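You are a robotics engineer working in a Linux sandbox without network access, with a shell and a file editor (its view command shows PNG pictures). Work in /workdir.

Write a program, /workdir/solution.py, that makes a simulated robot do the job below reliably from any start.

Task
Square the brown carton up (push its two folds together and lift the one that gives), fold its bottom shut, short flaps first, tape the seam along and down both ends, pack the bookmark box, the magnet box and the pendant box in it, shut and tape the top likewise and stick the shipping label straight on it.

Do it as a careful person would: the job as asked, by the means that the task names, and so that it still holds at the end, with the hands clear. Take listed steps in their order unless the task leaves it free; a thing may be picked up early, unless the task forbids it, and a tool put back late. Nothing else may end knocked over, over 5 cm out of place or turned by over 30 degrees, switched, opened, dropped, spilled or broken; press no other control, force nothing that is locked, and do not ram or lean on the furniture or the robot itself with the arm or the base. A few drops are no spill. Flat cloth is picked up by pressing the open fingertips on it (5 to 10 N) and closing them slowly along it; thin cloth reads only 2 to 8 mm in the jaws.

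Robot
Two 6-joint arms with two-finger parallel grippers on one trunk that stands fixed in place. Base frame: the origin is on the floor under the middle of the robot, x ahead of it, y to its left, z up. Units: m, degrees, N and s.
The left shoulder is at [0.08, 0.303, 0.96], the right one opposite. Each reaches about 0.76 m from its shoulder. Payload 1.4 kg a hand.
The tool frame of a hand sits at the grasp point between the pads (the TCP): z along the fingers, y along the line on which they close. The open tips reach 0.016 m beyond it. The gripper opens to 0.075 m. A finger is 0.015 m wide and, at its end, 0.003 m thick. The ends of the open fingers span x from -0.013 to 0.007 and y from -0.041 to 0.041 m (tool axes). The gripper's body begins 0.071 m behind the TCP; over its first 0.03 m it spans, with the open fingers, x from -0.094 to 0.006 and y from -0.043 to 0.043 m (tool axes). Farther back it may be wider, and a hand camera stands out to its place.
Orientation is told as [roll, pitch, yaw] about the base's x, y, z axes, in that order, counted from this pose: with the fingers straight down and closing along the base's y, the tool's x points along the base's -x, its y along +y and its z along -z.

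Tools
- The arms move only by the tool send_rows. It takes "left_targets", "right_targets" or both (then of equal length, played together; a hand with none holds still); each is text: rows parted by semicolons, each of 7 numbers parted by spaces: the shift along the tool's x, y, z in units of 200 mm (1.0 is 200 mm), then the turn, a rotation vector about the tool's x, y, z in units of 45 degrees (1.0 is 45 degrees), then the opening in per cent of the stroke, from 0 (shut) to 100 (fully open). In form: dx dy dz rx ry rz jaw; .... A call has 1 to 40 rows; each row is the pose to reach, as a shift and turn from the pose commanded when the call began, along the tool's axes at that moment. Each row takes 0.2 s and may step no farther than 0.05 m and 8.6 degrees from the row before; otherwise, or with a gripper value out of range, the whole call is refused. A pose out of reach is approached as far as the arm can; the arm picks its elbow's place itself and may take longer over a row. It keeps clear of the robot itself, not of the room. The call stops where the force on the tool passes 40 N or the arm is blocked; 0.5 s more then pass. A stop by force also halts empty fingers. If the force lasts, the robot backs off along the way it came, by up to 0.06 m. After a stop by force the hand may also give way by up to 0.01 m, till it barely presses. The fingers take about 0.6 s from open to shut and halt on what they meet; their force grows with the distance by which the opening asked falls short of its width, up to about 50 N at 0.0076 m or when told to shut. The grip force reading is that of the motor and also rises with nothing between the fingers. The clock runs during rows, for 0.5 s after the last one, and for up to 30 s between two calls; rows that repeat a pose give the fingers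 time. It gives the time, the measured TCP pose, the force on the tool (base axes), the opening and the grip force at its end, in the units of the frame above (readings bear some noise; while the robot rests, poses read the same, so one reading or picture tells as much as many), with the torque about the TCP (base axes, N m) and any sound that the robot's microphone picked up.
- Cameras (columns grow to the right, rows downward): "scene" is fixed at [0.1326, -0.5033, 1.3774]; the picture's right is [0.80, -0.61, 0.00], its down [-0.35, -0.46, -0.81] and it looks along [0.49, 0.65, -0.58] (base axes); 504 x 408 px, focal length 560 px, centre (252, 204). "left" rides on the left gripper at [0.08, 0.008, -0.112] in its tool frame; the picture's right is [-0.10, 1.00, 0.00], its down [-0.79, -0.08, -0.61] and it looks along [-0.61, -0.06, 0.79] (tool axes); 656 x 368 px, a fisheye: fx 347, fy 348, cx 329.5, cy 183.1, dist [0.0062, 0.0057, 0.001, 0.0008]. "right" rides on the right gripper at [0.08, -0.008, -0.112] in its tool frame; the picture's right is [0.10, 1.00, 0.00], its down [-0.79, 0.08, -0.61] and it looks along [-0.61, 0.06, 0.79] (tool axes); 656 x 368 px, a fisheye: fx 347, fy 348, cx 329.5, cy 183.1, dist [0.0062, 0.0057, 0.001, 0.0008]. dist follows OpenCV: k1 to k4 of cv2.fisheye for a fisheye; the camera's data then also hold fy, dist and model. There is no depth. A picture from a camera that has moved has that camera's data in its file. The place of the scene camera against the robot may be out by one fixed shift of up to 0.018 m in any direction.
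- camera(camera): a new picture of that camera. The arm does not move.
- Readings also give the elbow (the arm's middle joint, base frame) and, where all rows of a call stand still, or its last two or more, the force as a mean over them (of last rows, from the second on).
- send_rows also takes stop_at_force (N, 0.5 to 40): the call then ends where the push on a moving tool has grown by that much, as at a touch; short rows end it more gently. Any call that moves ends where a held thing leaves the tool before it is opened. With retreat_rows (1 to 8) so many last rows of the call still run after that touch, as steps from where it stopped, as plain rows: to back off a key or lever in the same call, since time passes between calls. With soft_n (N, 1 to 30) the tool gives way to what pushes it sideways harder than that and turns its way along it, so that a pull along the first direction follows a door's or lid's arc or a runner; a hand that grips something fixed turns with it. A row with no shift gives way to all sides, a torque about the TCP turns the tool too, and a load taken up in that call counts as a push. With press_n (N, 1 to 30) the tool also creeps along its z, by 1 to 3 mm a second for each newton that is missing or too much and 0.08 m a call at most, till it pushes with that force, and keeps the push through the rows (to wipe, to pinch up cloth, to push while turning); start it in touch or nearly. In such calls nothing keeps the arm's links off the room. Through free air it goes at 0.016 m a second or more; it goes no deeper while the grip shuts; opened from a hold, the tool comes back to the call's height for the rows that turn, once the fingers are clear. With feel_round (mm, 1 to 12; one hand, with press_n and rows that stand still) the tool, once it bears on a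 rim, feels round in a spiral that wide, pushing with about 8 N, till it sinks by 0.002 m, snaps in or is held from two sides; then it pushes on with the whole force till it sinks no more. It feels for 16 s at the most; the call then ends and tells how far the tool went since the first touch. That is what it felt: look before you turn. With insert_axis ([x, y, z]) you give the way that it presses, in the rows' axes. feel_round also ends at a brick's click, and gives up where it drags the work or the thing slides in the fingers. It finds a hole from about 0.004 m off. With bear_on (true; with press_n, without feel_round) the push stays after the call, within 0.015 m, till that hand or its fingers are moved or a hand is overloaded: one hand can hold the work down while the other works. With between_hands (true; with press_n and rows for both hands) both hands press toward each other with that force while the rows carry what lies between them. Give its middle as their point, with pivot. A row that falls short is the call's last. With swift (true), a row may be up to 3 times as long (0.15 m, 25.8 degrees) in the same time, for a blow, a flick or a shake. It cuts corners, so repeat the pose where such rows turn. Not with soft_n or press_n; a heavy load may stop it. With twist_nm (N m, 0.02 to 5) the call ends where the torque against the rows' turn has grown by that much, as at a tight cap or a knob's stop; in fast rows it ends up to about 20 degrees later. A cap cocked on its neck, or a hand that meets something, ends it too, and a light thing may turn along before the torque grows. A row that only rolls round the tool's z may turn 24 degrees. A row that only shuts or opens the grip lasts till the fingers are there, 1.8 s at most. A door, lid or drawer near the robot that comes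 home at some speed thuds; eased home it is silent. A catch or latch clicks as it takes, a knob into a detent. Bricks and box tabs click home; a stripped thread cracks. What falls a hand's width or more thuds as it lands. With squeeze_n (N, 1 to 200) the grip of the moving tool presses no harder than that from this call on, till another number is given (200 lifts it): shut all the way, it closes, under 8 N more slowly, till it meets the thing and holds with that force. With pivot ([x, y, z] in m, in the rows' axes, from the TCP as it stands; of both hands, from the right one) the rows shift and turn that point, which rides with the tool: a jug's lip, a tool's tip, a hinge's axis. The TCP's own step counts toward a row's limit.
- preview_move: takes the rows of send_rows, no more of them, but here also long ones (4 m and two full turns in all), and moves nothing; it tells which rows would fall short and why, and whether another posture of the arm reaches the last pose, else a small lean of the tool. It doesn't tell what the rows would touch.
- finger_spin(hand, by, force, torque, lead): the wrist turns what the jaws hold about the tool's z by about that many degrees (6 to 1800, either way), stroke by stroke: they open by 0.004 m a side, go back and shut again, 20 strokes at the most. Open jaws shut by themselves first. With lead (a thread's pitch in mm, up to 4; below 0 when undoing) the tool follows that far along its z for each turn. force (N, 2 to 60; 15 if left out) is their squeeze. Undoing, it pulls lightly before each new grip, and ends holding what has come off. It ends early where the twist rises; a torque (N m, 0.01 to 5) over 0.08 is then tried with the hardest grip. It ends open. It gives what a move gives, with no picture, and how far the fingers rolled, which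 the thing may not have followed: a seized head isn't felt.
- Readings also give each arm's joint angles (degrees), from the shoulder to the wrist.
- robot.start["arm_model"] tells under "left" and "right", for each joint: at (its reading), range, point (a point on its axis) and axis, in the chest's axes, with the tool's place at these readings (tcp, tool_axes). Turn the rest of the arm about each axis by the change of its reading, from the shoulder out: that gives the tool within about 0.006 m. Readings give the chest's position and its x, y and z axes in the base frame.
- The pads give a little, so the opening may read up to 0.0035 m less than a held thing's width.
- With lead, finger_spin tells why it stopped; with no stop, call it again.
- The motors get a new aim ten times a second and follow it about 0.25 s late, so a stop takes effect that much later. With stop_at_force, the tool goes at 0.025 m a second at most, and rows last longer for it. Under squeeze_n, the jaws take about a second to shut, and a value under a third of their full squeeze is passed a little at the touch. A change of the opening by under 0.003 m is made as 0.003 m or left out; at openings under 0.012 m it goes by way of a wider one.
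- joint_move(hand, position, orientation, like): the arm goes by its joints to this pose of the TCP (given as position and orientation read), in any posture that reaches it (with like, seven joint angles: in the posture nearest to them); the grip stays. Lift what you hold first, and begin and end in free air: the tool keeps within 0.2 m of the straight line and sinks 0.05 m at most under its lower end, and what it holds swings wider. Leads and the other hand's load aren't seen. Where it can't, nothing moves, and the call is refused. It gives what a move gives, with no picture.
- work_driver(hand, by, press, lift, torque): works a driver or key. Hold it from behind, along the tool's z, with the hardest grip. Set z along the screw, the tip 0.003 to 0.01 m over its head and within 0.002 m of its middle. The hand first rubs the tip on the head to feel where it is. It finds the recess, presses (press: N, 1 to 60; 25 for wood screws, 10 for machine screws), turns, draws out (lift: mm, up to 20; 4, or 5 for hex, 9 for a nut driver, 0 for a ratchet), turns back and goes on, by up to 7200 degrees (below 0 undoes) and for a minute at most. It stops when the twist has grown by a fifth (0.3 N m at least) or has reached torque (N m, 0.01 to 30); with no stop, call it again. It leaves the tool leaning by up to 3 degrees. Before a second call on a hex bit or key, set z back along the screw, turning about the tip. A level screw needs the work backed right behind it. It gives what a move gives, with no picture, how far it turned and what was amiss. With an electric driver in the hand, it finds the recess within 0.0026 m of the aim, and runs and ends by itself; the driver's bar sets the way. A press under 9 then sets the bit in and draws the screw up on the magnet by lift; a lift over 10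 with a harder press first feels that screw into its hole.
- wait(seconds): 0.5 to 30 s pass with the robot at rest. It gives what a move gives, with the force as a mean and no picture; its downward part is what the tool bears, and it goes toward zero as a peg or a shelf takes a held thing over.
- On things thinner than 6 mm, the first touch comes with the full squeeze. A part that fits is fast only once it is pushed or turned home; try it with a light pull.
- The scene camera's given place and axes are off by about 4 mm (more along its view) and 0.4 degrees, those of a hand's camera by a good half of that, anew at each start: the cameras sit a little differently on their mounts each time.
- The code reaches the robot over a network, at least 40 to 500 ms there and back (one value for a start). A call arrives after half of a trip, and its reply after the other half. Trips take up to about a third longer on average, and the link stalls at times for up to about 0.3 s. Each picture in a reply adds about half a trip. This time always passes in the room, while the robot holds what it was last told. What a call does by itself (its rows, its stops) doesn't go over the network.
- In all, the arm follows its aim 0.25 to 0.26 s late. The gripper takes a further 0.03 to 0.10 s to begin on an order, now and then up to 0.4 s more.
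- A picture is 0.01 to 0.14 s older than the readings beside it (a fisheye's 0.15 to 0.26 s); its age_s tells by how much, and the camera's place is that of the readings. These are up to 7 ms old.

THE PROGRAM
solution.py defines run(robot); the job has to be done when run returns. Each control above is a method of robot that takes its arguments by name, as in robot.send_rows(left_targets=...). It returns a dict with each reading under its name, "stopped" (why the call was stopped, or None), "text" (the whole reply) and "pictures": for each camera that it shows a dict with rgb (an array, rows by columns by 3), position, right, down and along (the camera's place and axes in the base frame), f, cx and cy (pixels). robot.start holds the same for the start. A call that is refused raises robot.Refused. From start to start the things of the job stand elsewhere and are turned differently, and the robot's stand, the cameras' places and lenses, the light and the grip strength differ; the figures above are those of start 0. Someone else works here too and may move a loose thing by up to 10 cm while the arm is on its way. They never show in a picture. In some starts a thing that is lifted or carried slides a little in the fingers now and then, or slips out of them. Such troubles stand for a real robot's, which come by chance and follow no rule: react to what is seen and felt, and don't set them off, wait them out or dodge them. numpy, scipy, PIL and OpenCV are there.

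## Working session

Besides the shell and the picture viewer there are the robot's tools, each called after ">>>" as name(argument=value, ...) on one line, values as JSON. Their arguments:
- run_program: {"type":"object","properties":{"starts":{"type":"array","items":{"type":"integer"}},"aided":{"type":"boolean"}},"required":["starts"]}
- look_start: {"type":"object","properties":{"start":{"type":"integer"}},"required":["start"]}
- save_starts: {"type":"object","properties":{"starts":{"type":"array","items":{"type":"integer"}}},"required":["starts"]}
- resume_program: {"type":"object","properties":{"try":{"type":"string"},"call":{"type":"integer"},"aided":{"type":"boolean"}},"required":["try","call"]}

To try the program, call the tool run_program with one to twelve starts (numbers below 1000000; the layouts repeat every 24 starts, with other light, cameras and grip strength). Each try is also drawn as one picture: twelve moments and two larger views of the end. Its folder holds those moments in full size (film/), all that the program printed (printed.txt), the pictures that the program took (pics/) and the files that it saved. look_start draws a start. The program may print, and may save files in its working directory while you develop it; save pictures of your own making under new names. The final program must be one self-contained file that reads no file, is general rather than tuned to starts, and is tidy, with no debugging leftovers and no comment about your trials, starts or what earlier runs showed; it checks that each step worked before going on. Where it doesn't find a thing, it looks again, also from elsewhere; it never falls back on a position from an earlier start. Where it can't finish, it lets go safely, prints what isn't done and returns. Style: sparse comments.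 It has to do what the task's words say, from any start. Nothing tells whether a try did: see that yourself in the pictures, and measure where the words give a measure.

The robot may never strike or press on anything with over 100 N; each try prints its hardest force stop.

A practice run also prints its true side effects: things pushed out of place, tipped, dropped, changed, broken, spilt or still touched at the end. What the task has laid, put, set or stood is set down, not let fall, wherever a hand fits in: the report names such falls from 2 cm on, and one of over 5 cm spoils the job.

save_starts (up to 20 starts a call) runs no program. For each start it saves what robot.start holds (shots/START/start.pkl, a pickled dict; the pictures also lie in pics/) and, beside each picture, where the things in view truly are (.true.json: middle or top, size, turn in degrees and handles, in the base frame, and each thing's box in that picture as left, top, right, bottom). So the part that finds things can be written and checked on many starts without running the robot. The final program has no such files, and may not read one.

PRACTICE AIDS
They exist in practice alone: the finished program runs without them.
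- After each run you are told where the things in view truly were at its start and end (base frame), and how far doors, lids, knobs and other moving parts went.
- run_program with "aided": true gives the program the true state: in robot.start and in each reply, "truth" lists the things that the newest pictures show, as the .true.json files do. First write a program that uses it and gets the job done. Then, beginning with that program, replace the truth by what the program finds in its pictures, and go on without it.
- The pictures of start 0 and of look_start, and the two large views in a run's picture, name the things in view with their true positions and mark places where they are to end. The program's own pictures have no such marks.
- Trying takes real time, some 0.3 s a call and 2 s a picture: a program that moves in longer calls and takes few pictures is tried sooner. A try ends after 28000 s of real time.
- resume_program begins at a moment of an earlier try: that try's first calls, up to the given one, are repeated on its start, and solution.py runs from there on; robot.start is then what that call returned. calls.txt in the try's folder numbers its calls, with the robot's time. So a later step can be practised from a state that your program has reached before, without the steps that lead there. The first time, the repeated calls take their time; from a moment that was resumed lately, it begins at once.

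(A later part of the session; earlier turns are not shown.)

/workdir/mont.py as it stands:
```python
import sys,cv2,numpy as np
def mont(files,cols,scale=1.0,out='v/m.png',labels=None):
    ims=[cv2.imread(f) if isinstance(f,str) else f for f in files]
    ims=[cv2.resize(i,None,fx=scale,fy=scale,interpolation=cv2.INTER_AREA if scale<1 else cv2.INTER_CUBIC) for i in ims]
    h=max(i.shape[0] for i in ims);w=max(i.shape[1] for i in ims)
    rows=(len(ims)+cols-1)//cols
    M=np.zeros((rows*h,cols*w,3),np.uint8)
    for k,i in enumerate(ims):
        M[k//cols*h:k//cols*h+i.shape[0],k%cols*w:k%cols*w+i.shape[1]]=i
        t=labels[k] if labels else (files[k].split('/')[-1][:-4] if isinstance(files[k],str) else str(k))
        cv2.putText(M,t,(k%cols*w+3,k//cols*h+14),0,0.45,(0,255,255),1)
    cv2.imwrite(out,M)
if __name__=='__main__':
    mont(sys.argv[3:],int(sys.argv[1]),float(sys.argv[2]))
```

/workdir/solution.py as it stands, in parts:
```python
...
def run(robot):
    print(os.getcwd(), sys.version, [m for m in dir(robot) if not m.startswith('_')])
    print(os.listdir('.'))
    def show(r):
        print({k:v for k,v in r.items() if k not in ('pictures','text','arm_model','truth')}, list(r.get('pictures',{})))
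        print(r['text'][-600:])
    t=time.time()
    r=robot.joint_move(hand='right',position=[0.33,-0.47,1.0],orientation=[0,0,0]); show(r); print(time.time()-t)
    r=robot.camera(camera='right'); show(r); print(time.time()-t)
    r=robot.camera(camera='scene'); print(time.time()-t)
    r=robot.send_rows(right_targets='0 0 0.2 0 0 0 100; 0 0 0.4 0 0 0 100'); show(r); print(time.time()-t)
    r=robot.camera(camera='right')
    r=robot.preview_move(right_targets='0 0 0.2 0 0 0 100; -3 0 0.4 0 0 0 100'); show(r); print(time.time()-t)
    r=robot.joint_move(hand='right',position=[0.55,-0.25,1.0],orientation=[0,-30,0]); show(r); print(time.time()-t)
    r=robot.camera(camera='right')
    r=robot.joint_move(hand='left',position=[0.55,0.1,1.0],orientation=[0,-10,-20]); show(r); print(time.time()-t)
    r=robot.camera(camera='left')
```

View /workdir/runs/003_start1/film.png

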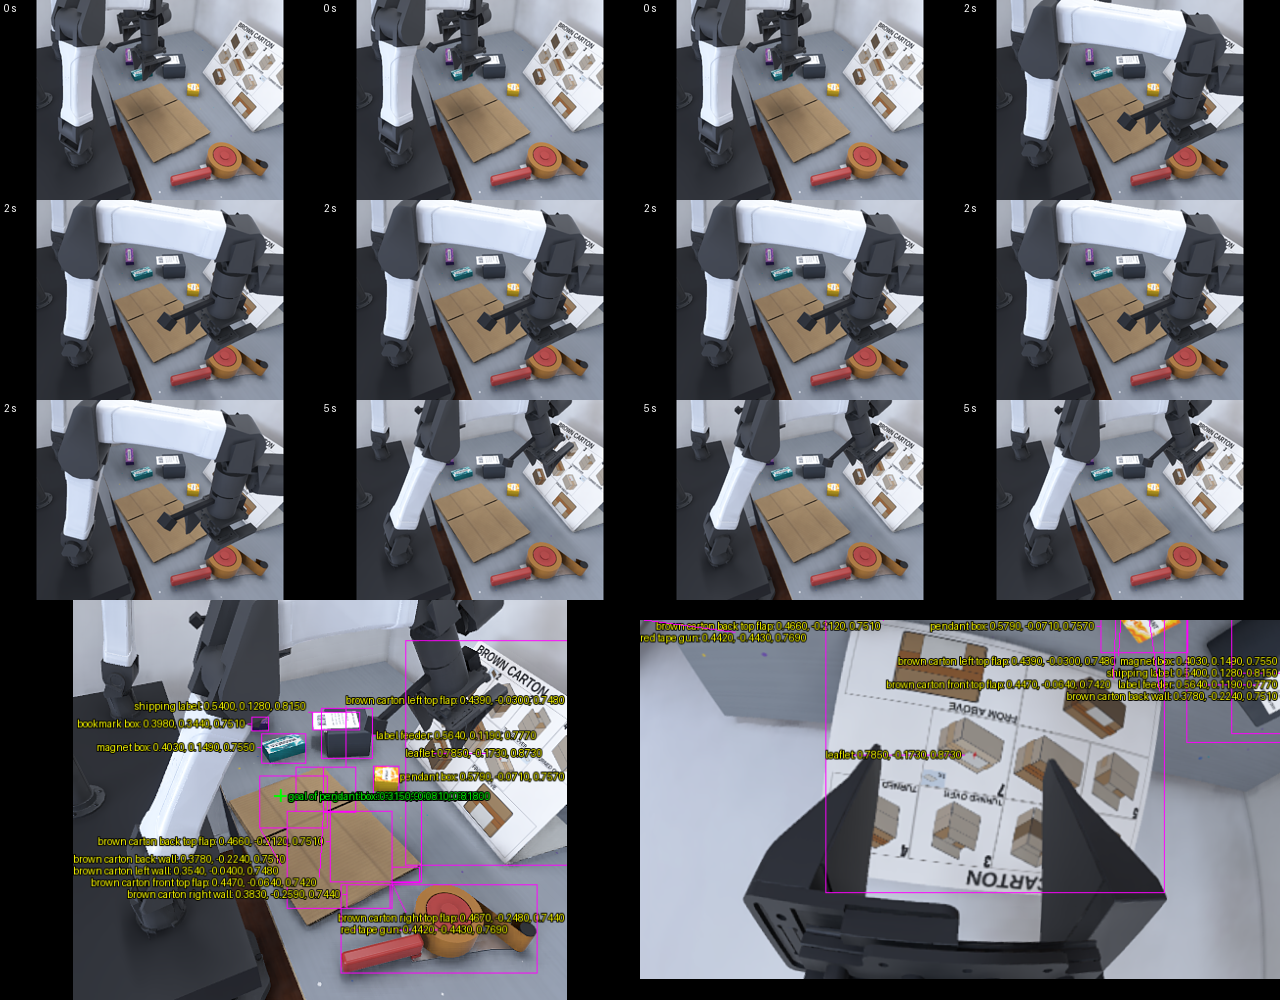

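```bash
cd /workdir; python3 mont.py 1 2 runs/003_start1/pics/002_right.png runs/003_start1/pics/005_right.png; python3 -c "
import cv2
a=cv2.imread('shots/13/pics/000_scene.png')[270:400,230:460]
b=cv2.imread('shots/2/pics/000_scene.png')[260:408,240:470]
c=cv2.imread('shots/4/pics/000_scene.png')[270:408,280:480]
d=cv2.imread('shots/16/pics/000_scene.png')[270:400,270:470]
from mont import *
mont([a,b,c,d],2,4,'v/a.png')
"; cat shots/9/pics/000_scene.true.json | python3 -c "
import json,sys
for t in json.load(sys.stdin)['things']:
    if 'gun' in t['name'] or 'feeder' in t['name'] or 'leaf' in t['name'] or 'label' in t['name']: print(t)"
```

```text
{'name': 'shipping label', 'centre': [0.685, 0.11, 0.815], 'size': [0.076, 0.114, 0.0], 'yaw': -90.0, 'tilt': 0, 'foot_top_z': [0.814, 0.816], 'box': [223, 140, 250, 153]}
{'name': 'red tape gun', 'centre': [0.583, -0.516, 0.769], 'size': [0.307, 0.125, 0.058], 'yaw': 2.0, 'tilt': 0, 'foot_top_z': [0.74, 0.798], 'handles': [[0.491, -0.537, 0.769]], 'box': [277, 258, 382, 326]}
{'name': 'label feeder', 'centre': [0.711, 0.11, 0.777], 'size': [0.12, 0.118, 0.075], 'yaw': -90.0, 'tilt': 0, 'foot_top_z': [0.74, 0.815], 'box': [223, 133, 261, 171]}
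```

View /workdir/v/m.png

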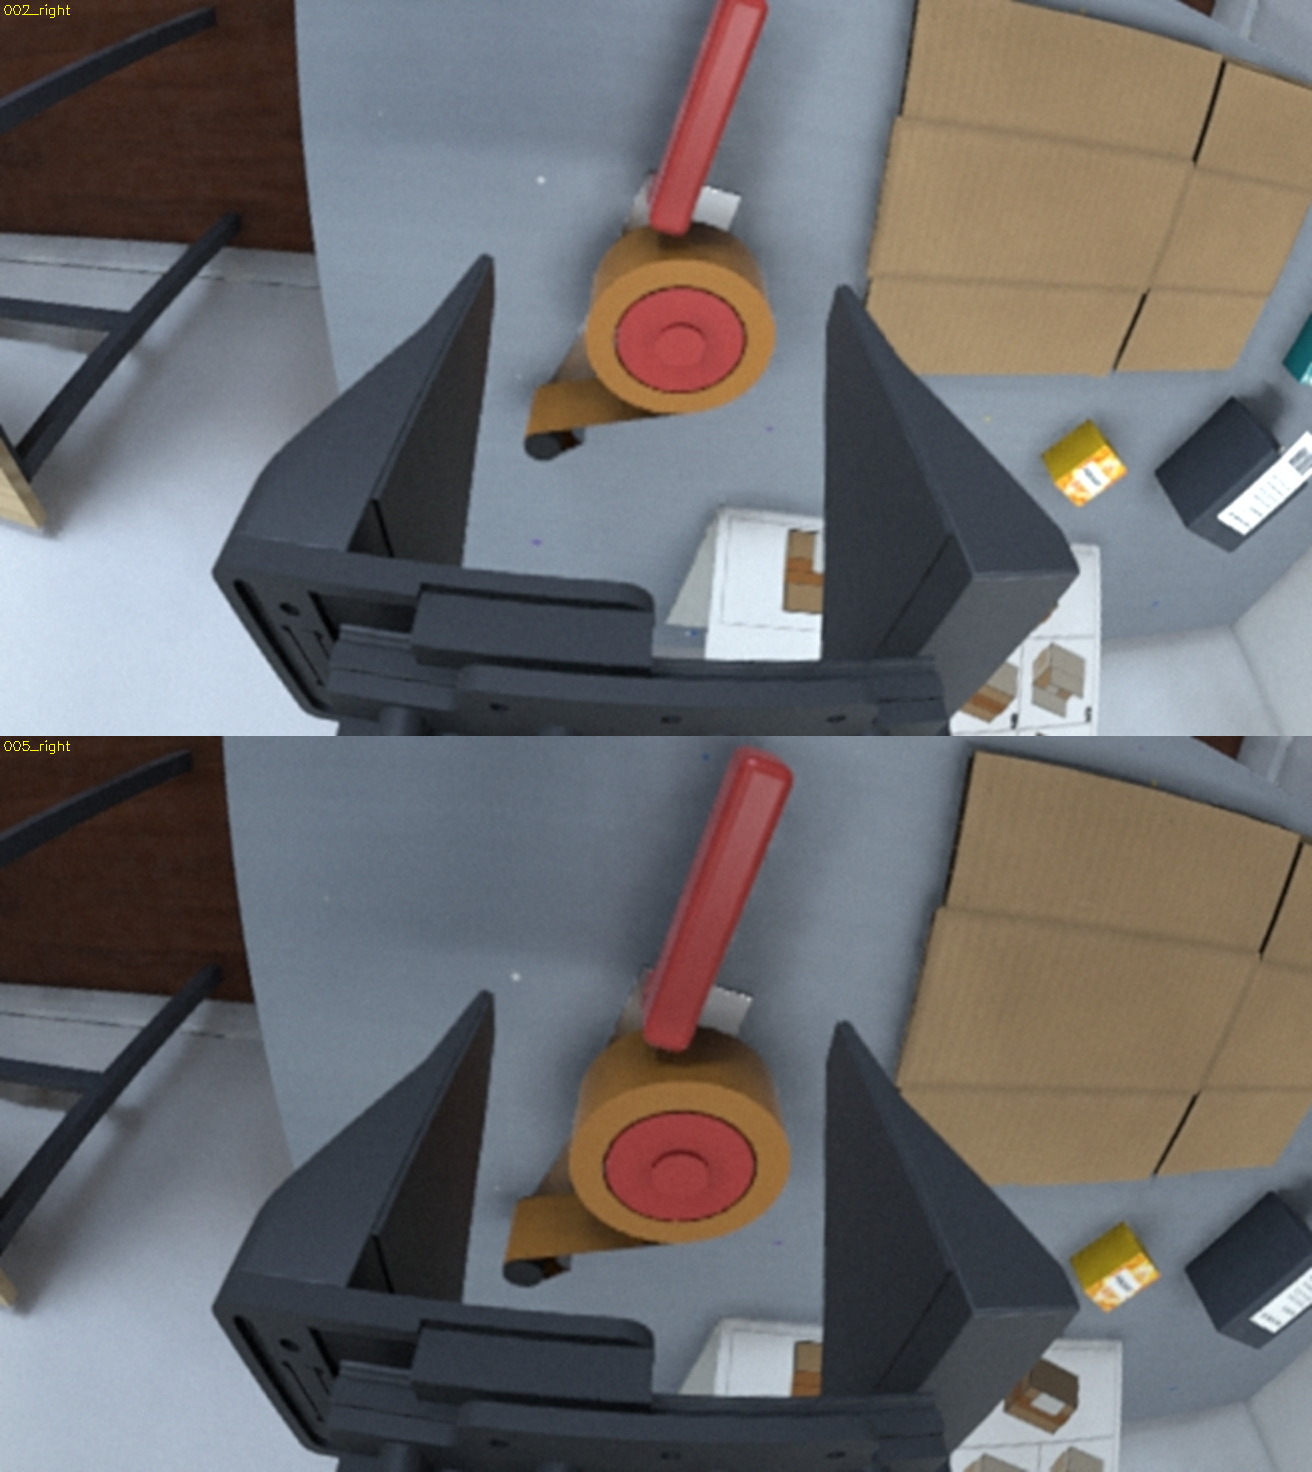

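View /workdir/v/a.png

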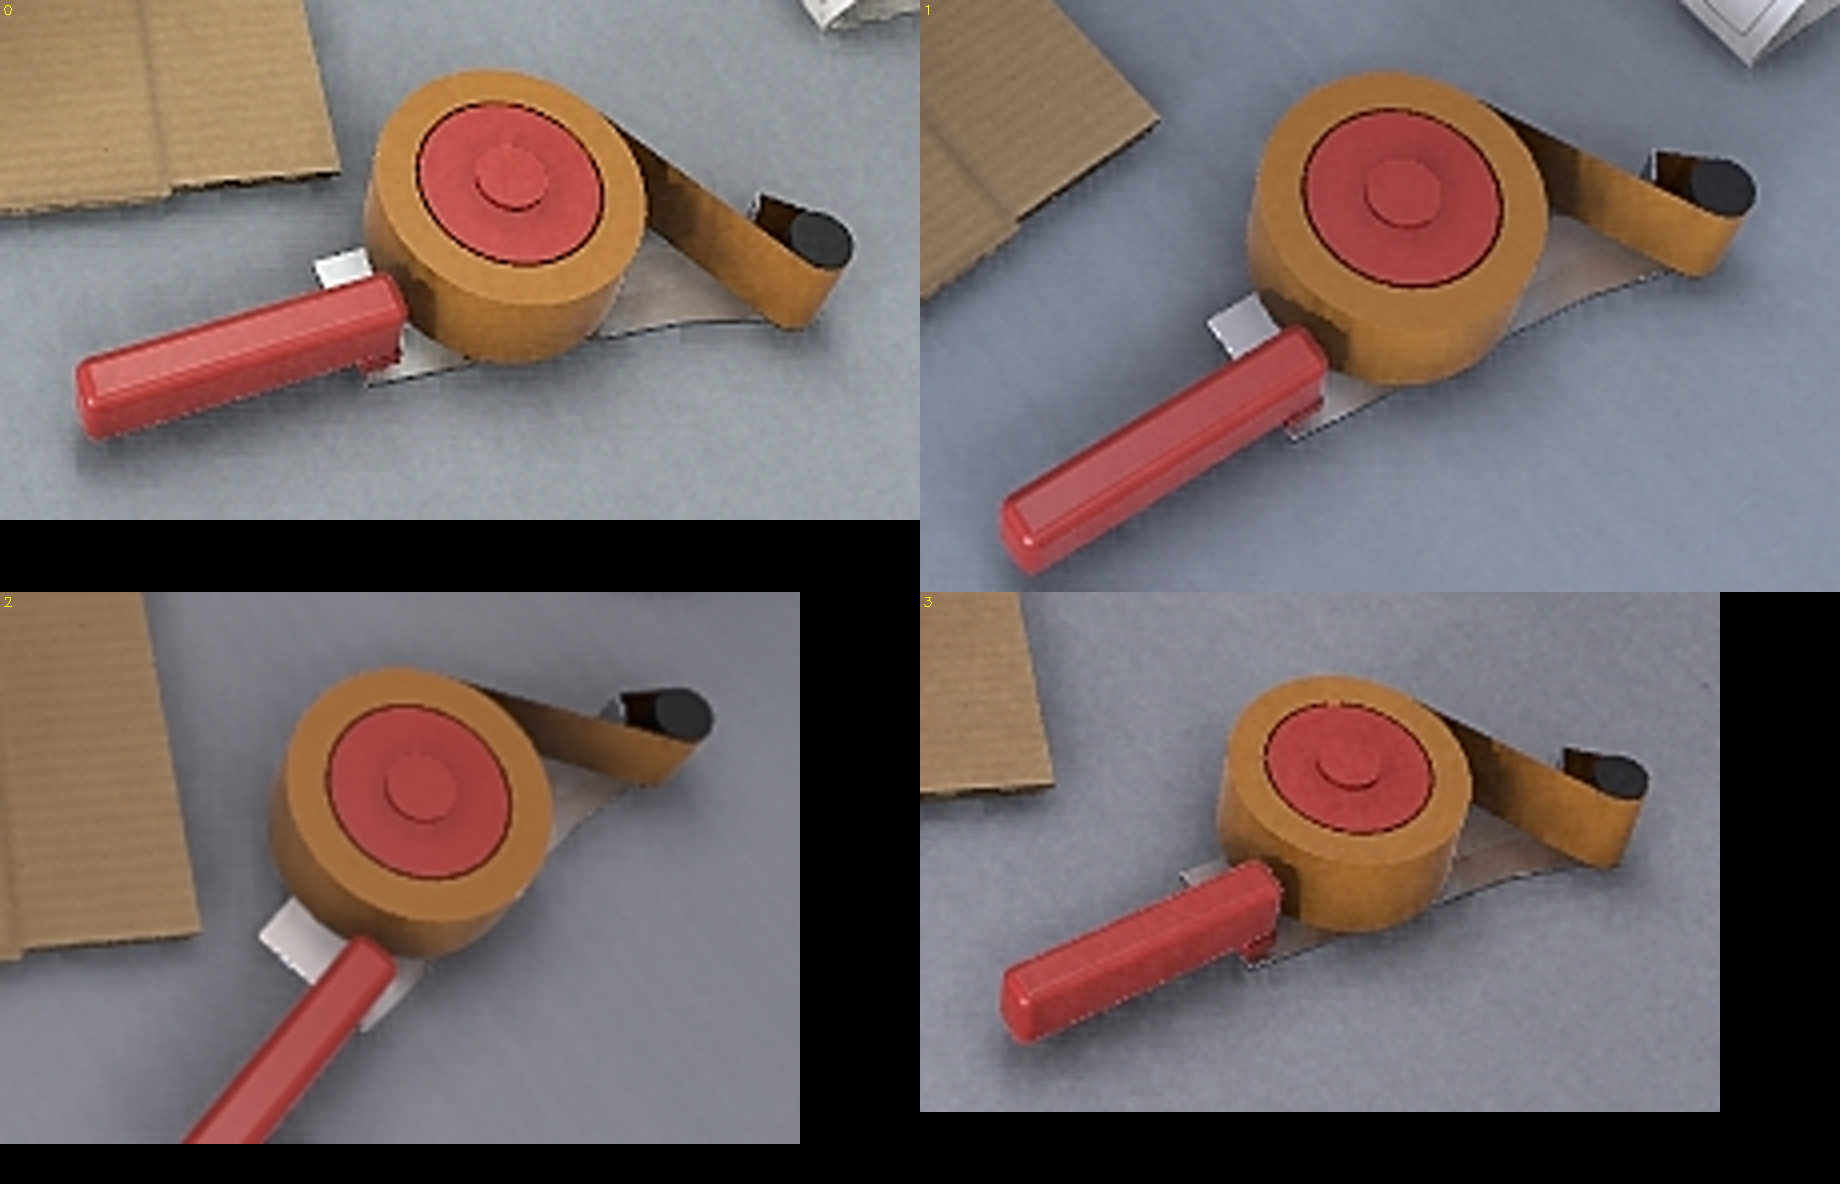

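```bash
mkdir -p /workdir/src && cd /workdir && cat > src/a_base.py <<'EOF'
import math

import cv2
import numpy as np
from scipy.optimize import least_squares
from scipy.spatial.transform import Rotation

TABLE = 0.74
EX, EY, EZ = np.eye(3)
DOWN = np.diag([-1.0, 1.0, -1.0])
STROKE = 0.075
HANDS = ("left", "right")


class Failed(Exception):
    pass


# ---------------------------------------------------------------- geometry

def vec(*a):
    return np.array(a, float)


def unit(v):
    v = np.asarray(v, float)
    return v / np.linalg.norm(v)


def norm(v):
    return float(np.linalg.norm(v))


def wrap(deg, period=360.0):
    return (deg + period / 2) % period - period / 2


def sin(deg):
    return math.sin(math.radians(deg))


def cos(deg):
    return math.cos(math.radians(deg))


def heading(v):
    return math.degrees(math.atan2(v[1], v[0]))


def expm(w):
    return cv2.Rodrigues(np.asarray(w, float))[0]


def logm(R):
    return Rotation.from_matrix(R).as_rotvec()


def rot(axis, deg):
    return expm(unit(axis) * math.radians(deg))


def pose(p=(0, 0, 0), R=None):
    T = np.eye(4)
    T[:3, 3] = p
    if R is not None:
        T[:3, :3] = R
    return T


def flat_pose(x, y, yaw, z=TABLE):
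    return pose((x, y, z), rot(EZ, yaw))


def inv(T):
    return pose(-T[:3, :3].T @ T[:3, 3], T[:3, :3].T)


def apply(T, p):
    return np.asarray(p, float) @ T[:3, :3].T + T[:3, 3]


def shifted(T, d):
    return pose(T[:3, 3] + d, T[:3, :3])


def turned(T, point, axis, deg):
    R = rot(axis, deg)
    return pose(point + R @ (T[:3, 3] - point), R @ T[:3, :3])


def blend(A, B, s):
    w = logm(A[:3, :3].T @ B[:3, :3])
    return pose(A[:3, 3] + s * (B[:3, 3] - A[:3, 3]), A[:3, :3] @ expm(s * w))


def gap(A, B):
    c = (np.trace(A[:3, :3].T @ B[:3, :3]) - 1) / 2
    return norm(A[:3, 3] - B[:3, 3]), math.degrees(math.acos(min(1.0, max(-1.0, c))))


def aim(z, x):
    """Tool axes with the fingers along z and the camera's side toward x."""
    z = unit(z)
    x = unit(np.asarray(x, float) - np.dot(x, z) * z)
    return np.column_stack([x, np.cross(z, x), z])


def from_rpy(rpy):
    return Rotation.from_euler("xyz", rpy, degrees=True).as_matrix() @ DOWN


def to_rpy(R):
    return Rotation.from_matrix(R @ DOWN).as_euler("xyz", degrees=True)
EOF
python3 - <<'EOF'
import pickle,numpy as np
exec(open('src/a_base.py').read())
np.set_printoptions(precision=4,suppress=True)
for s in (0,1,5):
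  d=pickle.load(open(f'shots/{s}/start.pkl','rb'))
  for h in HANDS:
    m=d['arm_model'][h]
    idx=[0,1,3,4,5,6]
    at=np.array(m['at'])[idx];P=np.array(m['point'])[idx];A=np.array(m['axis'])[idx]
    q=np.array([0,0,90,90,90,0.])
    T=np.eye(4);out=[]
    for i in range(6):
        out.append((apply(T,P[i]),T[:3,:3]@A[i]))
        T=T@turned(np.eye(4),P[i],A[i],q[i]-at[i])
    print(s,h)
    for o in out: print('  ',o[0],o[1])
    print('  ',apply(T,m['tcp']),(T[:3,:3]@np.array(m['tool_axes']).T).T.ravel())
EOF
```

```text
0 left
   [ 0.06    0.3    -0.0409] [ 0.  0. -1.]
   [0.08 0.3  0.  ] [0.0001 1.     0.    ]
   [0.08  0.3   0.264] [ 0.0001  1.     -0.    ]
   [0.325  0.2999 0.324 ] [ 0.0001  1.     -0.    ]
   [0.3645 0.3    0.25  ] [ 1.     -0.0001 -0.    ]
   [0.325  0.2999 0.2147] [0.0001 0.     1.    ]
   [0.281  0.3    0.0837] [-1.      0.      0.0001  0.0001  1.     -0.     -0.0001 -0.     -1.    ]
0 right
   [ 0.06   -0.3    -0.0409] [0. 0. 1.]
   [ 0.08 -0.3   0.  ] [0. 1. 0.]
   [ 0.08  -0.3    0.264] [ 0.  1. -0.]
   [ 0.3249 -0.2999  0.3241] [0. 1. 0.]
   [ 0.3645 -0.3     0.2501] [-1.      0.     -0.0002]
   [ 0.325  -0.3     0.2148] [ 0.0002 -0.     -1.    ]
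   [ 0.281  -0.3     0.0837] [-1.      0.     -0.0003 -0.      1.0001 -0.      0.0002 -0.     -1.    ]
1 left
   [ 0.06    0.3    -0.0409] [ 0.  0. -1.]
   [0.08   0.2999 0.    ] [-0.0001  1.      0.    ]
   [0.08  0.3   0.264] [-0.0001  1.      0.    ]
   [0.325  0.2999 0.324 ] [-0.0001  1.      0.    ]
   [0.3645 0.3    0.25  ] [1.     0.0001 0.    ]
   [0.325  0.3001 0.2148] [-0.      0.0001  1.    ]
   [0.2809 0.3    0.0837] [-1.     -0.      0.     -0.0001  1.     -0.0001  0.     -0.0001 -1.    ]
1 right
   [ 0.06   -0.3    -0.0409] [0. 0. 1.]
   [ 0.08 -0.3   0.  ] [-0.  1.  0.]
   [ 0.08  -0.3    0.264] [-0.  1.  0.]
   [ 0.325  -0.3     0.3241] [-0.  1.  0.]
   [ 0.3645 -0.3     0.25  ] [-1. -0. -0.]
   [ 0.325  -0.3     0.2148] [ 0.     -0.0001 -1.    ]
   [ 0.281  -0.3     0.0837] [-1.     -0.0001 -0.     -0.0001  1.     -0.0001  0.     -0.0001 -1.    ]
5 left
   [ 0.06    0.3    -0.0409] [ 0.  0. -1.]
   [0.0799 0.3    0.    ] [0. 1. 0.]
   [0.08   0.2999 0.264 ] [0. 1. 0.]
   [0.325 0.3   0.324] [0. 1. 0.]
   [0.3645 0.3    0.25  ] [ 1.     -0.     -0.0001]
   [0.325  0.3    0.2147] [ 0.0001 -0.      1.    ]
   [0.281  0.3    0.0837] [-1.      0.      0.0001  0.      1.      0.     -0.0001  0.     -1.    ]
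5 right
   [ 0.06   -0.3    -0.0409] [0. 0. 1.]
   [ 0.08   -0.2999  0.    ] [0. 1. 0.]
   [ 0.0801 -0.3     0.264 ] [ 0.  1. -0.]
   [ 0.325 -0.3    0.324] [ 0.  1. -0.]
   [ 0.3645 -0.3     0.25  ] [-1.  0.  0.]
   [ 0.325  -0.3     0.2147] [-0. -0. -1.]
   [ 0.281  -0.3001  0.0837] [-1.      0.0001  0.      0.0001  1.     -0.     -0.     -0.     -1.    ]
```

```bash
cd /workdir && cat > src/b_arm.py <<'EOF'
# ---------------------------------------------------------------- arm kinematics

MIRROR = {"left": -1.0, "right": 1.0}
LOW = vec(-148, -88, 2, -88, 2, -118)
HIGH = vec(173, 118, 175, 88, 178, 118)
SHOULDER_Z = 0.96
UPPER, FORE, WRIST = 0.264, math.hypot(0.245, 0.06), 0.074
FORE_BEND = math.atan2(0.245, 0.06)
WRIST_TO_TCP = vec(0.044, 0, 0.1663)


def solve_arm(hand, T):
    """Joint angles for a tool pose and how far (degrees) they stay from the nearest limit."""
    s = MIRROR[hand]
    R = T[:3, :3]
    w = T[:3, 3] - R @ WRIST_TO_TCP - (0.06, -0.3 * s, SHOULDER_Z)
    a1 = math.atan2(w[1], w[0])
    c, n = math.cos(a1), math.sin(a1)
    M = np.array([[c, n, 0], [-n, c, 0], [0, 0, 1]]) @ R @ DOWN
    pitch = math.atan2(M[0, 2], M[2, 2])
    a5 = math.asin(max(-1.0, min(1.0, M[1, 2])))
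    a6 = -math.atan2(M[1, 0], M[1, 1])
    r = math.hypot(w[0], w[1]) - 0.02 + WRIST * math.sin(pitch)
    z = w[2] + WRIST * math.cos(pitch)
    d = math.hypot(r, z)
    over = max(0.0, d - (UPPER + FORE - 1e-4))
    d = max(d - over, 0.03)
    inner = math.acos((UPPER ** 2 + d * d - FORE ** 2) / (2 * UPPER * d))
    bend = math.acos((d * d - UPPER ** 2 - FORE ** 2) / (2 * UPPER * FORE))
    a2 = math.atan2(r, z) - inner
    a3 = bend - FORE_BEND
    q = np.degrees([s * a1, a2, a3, pitch - a2 - a3, s * a5, s * a6]) + (0, 0, 90, 90, 90, 0)
    q[3] = wrap(q[3])
    room = min((q - LOW).min(), (HIGH - q).min(), math.degrees(bend) - 15 - over * 500)
    return q, float(room)


def arm_frames(hand, q):
    """Shoulder, elbow, fourth joint and wrist points, and the tool pose."""
    s = MIRROR[hand]
    R = rot(EZ, s * q[0])
    shoulder = vec(0.06, -0.3 * s, SHOULDER_Z) + R @ (0.02, 0, 0)
    R = R @ rot(EY, q[1])
    elbow = shoulder + R @ (0, 0, UPPER)
    R = R @ rot(EY, q[2] - 90)
    fourth = elbow + R @ (0.245, 0, 0.06)
    R = R @ rot(EY, q[3] - 90)
    wrist = fourth - R @ (0, 0, WRIST)
    R = R @ rot(EX, -s * (q[4] - 90)) @ rot(EZ, -s * q[5]) @ DOWN
    return shoulder, elbow, fourth, wrist, pose(wrist + R @ WRIST_TO_TCP, R)


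def room(hand, *poses):
    return min(solve_arm(hand, T)[1] for T in poses)
EOF
cat > src/c_cam.py <<'EOF'
# ---------------------------------------------------------------- cameras

class View:
    """One picture with its lens and its camera's pose (x right, y down, z along)."""

    def __init__(self, data):
        self.rgb = np.ascontiguousarray(data["rgb"], dtype=np.uint8)
        U, _, V = np.linalg.svd(np.column_stack([data["right"], data["down"], data["along"]]))
        self.T = pose(data["position"], U @ V)
        self.f = vec(data["f"], data.get("fy", data["f"]))
        self.c = vec(data["cx"], data["cy"])
        self.fisheye = data.get("model") == "fisheye"
        self.dist = np.asarray(data.get("dist", np.zeros(4)), float)
        self.size = self.rgb.shape[1], self.rgb.shape[0]

    def bend(self, t):
        k, t2 = self.dist, t * t
        return t * (1 + t2 * (k[0] + t2 * (k[1] + t2 * (k[2] + t2 * k[3]))))

    def project(self, P, T=None):
        T = self.T if T is None else T
        Q = (np.asarray(P, float) - T[:3, 3]) @ T[:3, :3]
        if self.fisheye:
            r = np.maximum(np.hypot(Q[..., 0], Q[..., 1]), 1e-9)
            scale = self.bend(np.minimum(np.arctan2(r, Q[..., 2]), 1.6)) / r
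        else:
            scale = 1 / np.maximum(Q[..., 2], 1e-3)
        return Q[..., :2] * scale[..., None] * self.f + self.c

    def rays(self, uv):
        m = (np.asarray(uv, float) - self.c) / self.f
        r = np.maximum(np.hypot(m[..., 0], m[..., 1]), 1e-9)
        t = r if self.fisheye else np.arctan(r)
        if self.fisheye:
            for _ in range(4):
                t = t + r - self.bend(t)
        d = np.concatenate([m * (np.sin(t) / r)[..., None], np.cos(t)[..., None]], -1)
        return d @ self.T[:3, :3].T

    def on_level(self, uv, z):
        d = self.rays(uv)
        k = (z - self.T[2, 3]) / np.minimum(d[..., 2], -1e-3)
        return self.T[:3, 3] + d * k[..., None]

    def inside(self, uv, margin=2):
        return ((uv >= margin) & (uv <= np.subtract(self.size, 1 + margin))).all(-1)
EOF
cat > src/d_rig.py <<'EOF'
# ---------------------------------------------------------------- motion

class Rig:
    """Both arms, moved by absolute poses."""

    def __init__(self, robot):
        self.robot = robot
        self.cmd, self.at, self.jaw = {}, {}, {}
        self.take(robot.start)
        for h in HANDS:
            self.cmd[h] = self.at[h].copy()
            self.jaw[h] = self.opening(h)

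    def take(self, reply):
        if "left_position" in reply:
            self.last = reply
            for h in HANDS:
                self.at[h] = pose(reply[h + "_position"], from_rpy(reply[h + "_orientation"]))
        return reply

    def opening(self, hand):
        return float(self.last[hand + "_opening"])

    def force(self, hand):
        return np.array(self.last[hand + "_force"], float)

    def joints(self, hand):
        return np.delete(np.array(self.last[hand + "_joint angles"], float), 2)

    def look(self, camera):
        self.seen = self.robot.camera(camera=camera)
        return View(self.seen["pictures"][camera])

    def wait(self, seconds):
        self.take(self.robot.wait(seconds=seconds))

    def play(self, tracks, **options):
        """Send per-hand lists of (pose, opening), one entry a row."""
        n = max(len(t) for t in tracks.values())
        tracks = {h: list(t) + [t[-1]] * (n - len(t)) for h, t in tracks.items()}
        size = math.ceil(n / math.ceil(n / 40))
        for first in range(0, n, size):
            args = {}
            for h, track in tracks.items():
                rows, back = [], inv(self.cmd[h])
                for T, jaw in track[first:first + size]:
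                    D = back @ T
                    row = [*D[:3, 3] / 0.2, *np.degrees(logm(D[:3, :3])) / 45, np.clip(jaw / STROKE * 100, 0, 100)]
                    rows.append(" ".join(f"{v:.5f}" for v in row))
                args[h + "_targets"] = "; ".join(rows)
            reply = self.take(self.robot.send_rows(**args, **options))
            for h, track in tracks.items():
                self.cmd[h], self.jaw[h] = track[first:first + size][-1]
            if reply["stopped"]:
                for h in tracks:
                    self.cmd[h] = self.at[h].copy()
                return reply["stopped"]
        return None

    def move(self, speed=0.12, turn=35.0, hold=0, jaw=None, options=None, **paths):
        """Lead hands through lists of poses; lists of equal length are kept in step."""
        paths = {h: [self.cmd[h]] + (p if isinstance(p, list) else [p]) for h, p in paths.items()}
        legs = max(len(p) for p in paths.values())
        paths = {h: p + [p[-1]] * (legs - len(p)) for h, p in paths.items()}
        cost = [0.0]
        for i in range(1, legs):
            gaps = np.array([gap(p[i - 1], p[i]) for p in paths.values()])
            cost.append(cost[-1] + max(1e-6, (gaps / (min(speed * 0.2, 0.045), min(turn * 0.2, 8.0))).max()))
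        n = max(1, math.ceil(cost[-1]))
        marks = np.interp(np.arange(1, n + 1) * cost[-1] / n, cost, np.arange(legs))
        tracks = {}
        for h, p in paths.items():
            want = jaw.get(h, self.jaw[h]) if isinstance(jaw, dict) else self.jaw[h] if jaw is None else jaw
            tracks[h] = []
            for m in marks:
                i = min(int(m), legs - 2)
                tracks[h].append((blend(p[i], p[i + 1], m - i), want))
            tracks[h] += [tracks[h][-1]] * hold
        return self.play(tracks, **(options or {}))

    def grip(self, hand, width, squeeze=None):
        options = {} if squeeze is None else {"squeeze_n": squeeze}
        self.play({hand: [(self.cmd[hand], width)] * 3}, **options)
        return self.opening(hand)

    def jump(self, hand, T):
        q = np.insert(solve_arm(hand, T)[0], 2, 0.0)
        reply = self.take(self.robot.joint_move(hand=hand, position=T[:3, 3].tolist(),
                                                orientation=to_rpy(T[:3, :3]).tolist(), like=q.tolist()))
        self.cmd[hand] = self.at[hand].copy() if reply["stopped"] else T.copy()
        return reply["stopped"]
EOF
cat > dev.py <<'EOF'
# development loader: everything in src/ in one namespace, plus helpers
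import glob, pickle, json, os, sys, time
for _f in sorted(glob.glob('/workdir/src/*.py')):
    exec(compile(open(_f).read(), _f, 'exec'))
np.set_printoptions(precision=4, suppress=True, linewidth=170)
KNOWN = {}
def truth(reply):
    t = reply.get('truth') or []
    if isinstance(t, dict): t = t['things']
    d = {x['name'].replace('brown carton ', ''): x for x in t}
    KNOWN.update(d)
    return d
def angles(d):
    return ' '.join(f"{''.join(w[0] if w!='back' else 'k' for w in k.split()[:-1])}{'W' if k.endswith('wall') else ''}={v['now']:.0f}" for k, v in sorted(d.items()) if 'now' in v)
def st(rig, tag='', hands=HANDS):
    s = f"[{rig.last['t']:.1f}] {tag}"
    for h in hands:
        e = (rig.at[h][:3, 3] - rig.cmd[h][:3, 3]) * 1000
        s += f" | {h[0]} p={rig.at[h][:3,3].round(3)} e={e.round(0)} {gap(rig.at[h],rig.cmd[h])[1]:.1f}d F={rig.force(h)} o={rig.opening(h)*1000:.1f}"
    if rig.last['stopped']: s += ' STOP ' + str(rig.last['stopped'])
    extra = {k: v for k, v in rig.last.items() if not k.startswith(('left_', 'right_', 'chest')) and k not in ('t', 'stopped', 'text', 'pictures', 'truth', 'arm_model') and 'joints allow' not in k}
    print(s, extra or '')
def snap(rig, cam='scene', tag=''):
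    v = rig.look(cam); d = truth(rig.seen)
    c = d.get('brown carton')
    print('   ', tag, cam, angles(d), (c['centre'], c['yaw'], c['tilt']) if c else '')
    return v, d
def start_truth(n):
    T = {}
    for s in (n % 24, n % 24 + 24):
        for c in ('scene', 'left', 'right'):
            f = f'/workdir/shots/{s}/pics/000_{c}.true.json'
            if os.path.exists(f):
                for t in json.load(open(f))['things']: T[t['name'].replace('brown carton ', '')] = t
    return T
EOF
python3 - <<'EOF'
import sys; sys.path.insert(0,'/workdir')
from dev import *
for s in (0,1,5,22):
  d=pickle.load(open(f'shots/{s}/start.pkl','rb'))
  for h in HANDS:
    T=pose(d[h+'_position'],from_rpy(d[h+'_orientation']))
    q,r=solve_arm(h,T); print(q.round(1),d[h+'_joint angles'],gap(arm_frames(h,q)[-1],T))
    print('    cam in tool', (inv(T)@View(d['pictures'][h]).T)[:3].ravel())
T=pose([0.4,0,0.8],from_rpy([40,-30,50]))
for h in HANDS:
  q,r=solve_arm(h,T); print(q,r,gap(arm_frames(h,q)[-1],T))
for n in range(24):
  T=start_truth(n); print(n, T.get('red tape gun',{}).get('centre'), T.get('red tape gun',{}).get('yaw'),T.get('leaflet',{}).get('centre'))
print(start_truth(1)['back wall'])
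EOF
```

```text
[ -9.8   5.5  91.5  82.9  90.4 -10.1] [-9.8, 5.4, 0.0, 91.6, 82.9, 90.4, -10.2] (5.551115123125783e-17, 0.0)
    cam in tool [-0.0995 -0.7877 -0.6079  0.0798  0.995  -0.078  -0.0619  0.0076  0.0013 -0.6111  0.7916 -0.1113]
[52.6 34.3 65.4 80.1 89.5 52.4] [52.6, 34.1, 0.0, 65.5, 80.0, 89.5, 52.4] (3.7238012298709097e-16, 1.2074182697257333e-06)
    cam in tool [ 0.0964 -0.7879 -0.6082  0.0797  0.9953  0.0766  0.0586 -0.0089  0.0004 -0.611   0.7916 -0.1114]
[17.  14.7 93.4 71.6 89.8 16.8] [17.0, 14.7, 0.0, 93.5, 71.6, 89.8, 16.8] (5.551115123125783e-17, 0.0)
    cam in tool [-0.0977 -0.7872 -0.6089  0.08    0.9952 -0.0773 -0.0596  0.0076 -0.0001 -0.6118  0.791  -0.1115]
[33.4 19.9 86.6 73.2 89.8 33.1] [33.4, 19.9, 0.0, 86.5, 73.3, 89.8, 33.1] (1.1443916996305594e-16, 0.0)
    cam in tool [ 0.0968 -0.7879 -0.6081  0.0793  0.9953  0.0767  0.059  -0.0084  0.0001 -0.611   0.7916 -0.1115]
[ 4.  16.9 90.7 72.3 90.3  3.8] [4.0, 16.8, 0.0, 90.7, 72.3, 90.3, 3.8] (1.1102230246251565e-16, 0.0)
    cam in tool [-0.0968 -0.7876 -0.6085  0.0801  0.9953 -0.0748 -0.0614  0.0076  0.0028 -0.6116  0.7911 -0.1118]
[36.1 24.7 79.8 75.3 90.3 35.9] [36.1, 24.7, 0.0, 79.9, 75.3, 90.2, 35.9] (1.3597399555105182e-16, 1.2074182697257333e-06)
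    cam in tool [ 0.098  -0.7882 -0.6076  0.0794  0.9952  0.0788  0.0583 -0.0086  0.0019 -0.6104  0.7921 -0.1111]
[49.7 28.2 74.7 76.8 90.2 49.5] [49.7, 28.2, 0.0, 74.7, 76.9, 90.2, 49.5] (5.2475385148298415e-17, 0.0)
    cam in tool [-0.0969 -0.7873 -0.6089  0.0802  0.9953 -0.0771 -0.0588  0.0075 -0.0006 -0.6117  0.7911 -0.1117]
[-58.9   1.2  96.7  81.8  90.6 -58.7] [-58.9, 1.2, 0.0, 96.7, 81.8, 90.6, -58.7] (5.034405433428661e-16, 1.2074182697257333e-06)
    cam in tool [ 0.0985 -0.7873 -0.6087  0.0796  0.9951  0.0771  0.0612 -0.0084 -0.0012 -0.6118  0.791  -0.1112]
[ 43.7643  86.5324  16.0169 122.5856 109.8766 113.2344] -51.85066006091357 (0.07821355346433215, 0.0)
[ 27.5697  50.7521  81.8498  38.0859  42.2428 -29.4409] 40.24279031408397 (1.3092278833360675e-16, 0.0)
0 None None None
1 None None None
2 None None None
3 None None None
4 None None None
5 None None None
6 [0.58, -0.464, 0.769] 4.0 None
7 None None None
8 None None None
9 [0.583, -0.516, 0.769] 2.0 None
10 None None None
11 [0.483, -0.466, 0.769] 2.0 None
12 None None None
13 None None None
14 [0.462, -0.475, 0.769] 10.0 None
15 None None None
16 None None None
17 None None None
18 None None None
19 None None None
20 None None None
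21 None None None
22 [0.119, -0.707, 0.769] -43.0 None
23 None None None
{'name': 'brown carton back wall', 'centre': [0.378, -0.224, 0.751], 'moves': 'turns', 'axis': [-0.99, -0.13, 0.0], 'pivot': [0.392, -0.333, 0.749], 'now': 178.0, 'shut_open': [90.0, 0.0], 'box': [98, 68, 288, 162]}
```

```bash
cd /workdir && cat > solution.py <<'EOF'
import sys; sys.path.insert(0,'/workdir')
from dev import *
def run(robot):
    rig=Rig(robot); rng=np.random.default_rng(1)
    d=truth(robot.start); c=d['brown carton']
    C=flat_pose(*c['centre'][:2],c['yaw']); mid=apply(C,(0.075,0,0.01))
    log=[]
    for h in HANDS:
        o='left' if h=='right' else 'right'
        rig.jump(o,pose((0.25,-0.45*MIRROR[o],1.0),from_rpy([0,-10,-20*MIRROR[o]])))
        n=0
        while n<22:
            p=mid+rng.uniform([-0.3,-0.3,0.13],[0.1,0.3,0.36])
            R=from_rpy([0,0,0]); R=rot(EZ,rng.uniform(-120,120))@rot(EY,rng.uniform(-40,35))@rot(EX,rng.uniform(-35,35))@R
            T=pose(p,R)
            cam=apply(T,(0.08,0,-0.112)); dirn=R@vec(-0.35,0,0.94)
            if np.dot(unit(mid-cam),dirn)<cos(14) or room(h,T)<6 or p[0]<0.22: continue
            try: rig.jump(h,T)
            except robot.Refused as e: print('refused'); continue
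            rig.wait(0.5)
            st(rig,str(n),[h]); v=rig.look(h); n+=1
            log.append((h,rig.seen['pictures'][h],rig.at[h].copy(),rig.joints(h),rig.cmd[h].copy()))
    pickle.dump((C,log),open('calib.pkl','wb'))
EOF
```

```text
(no output)
```

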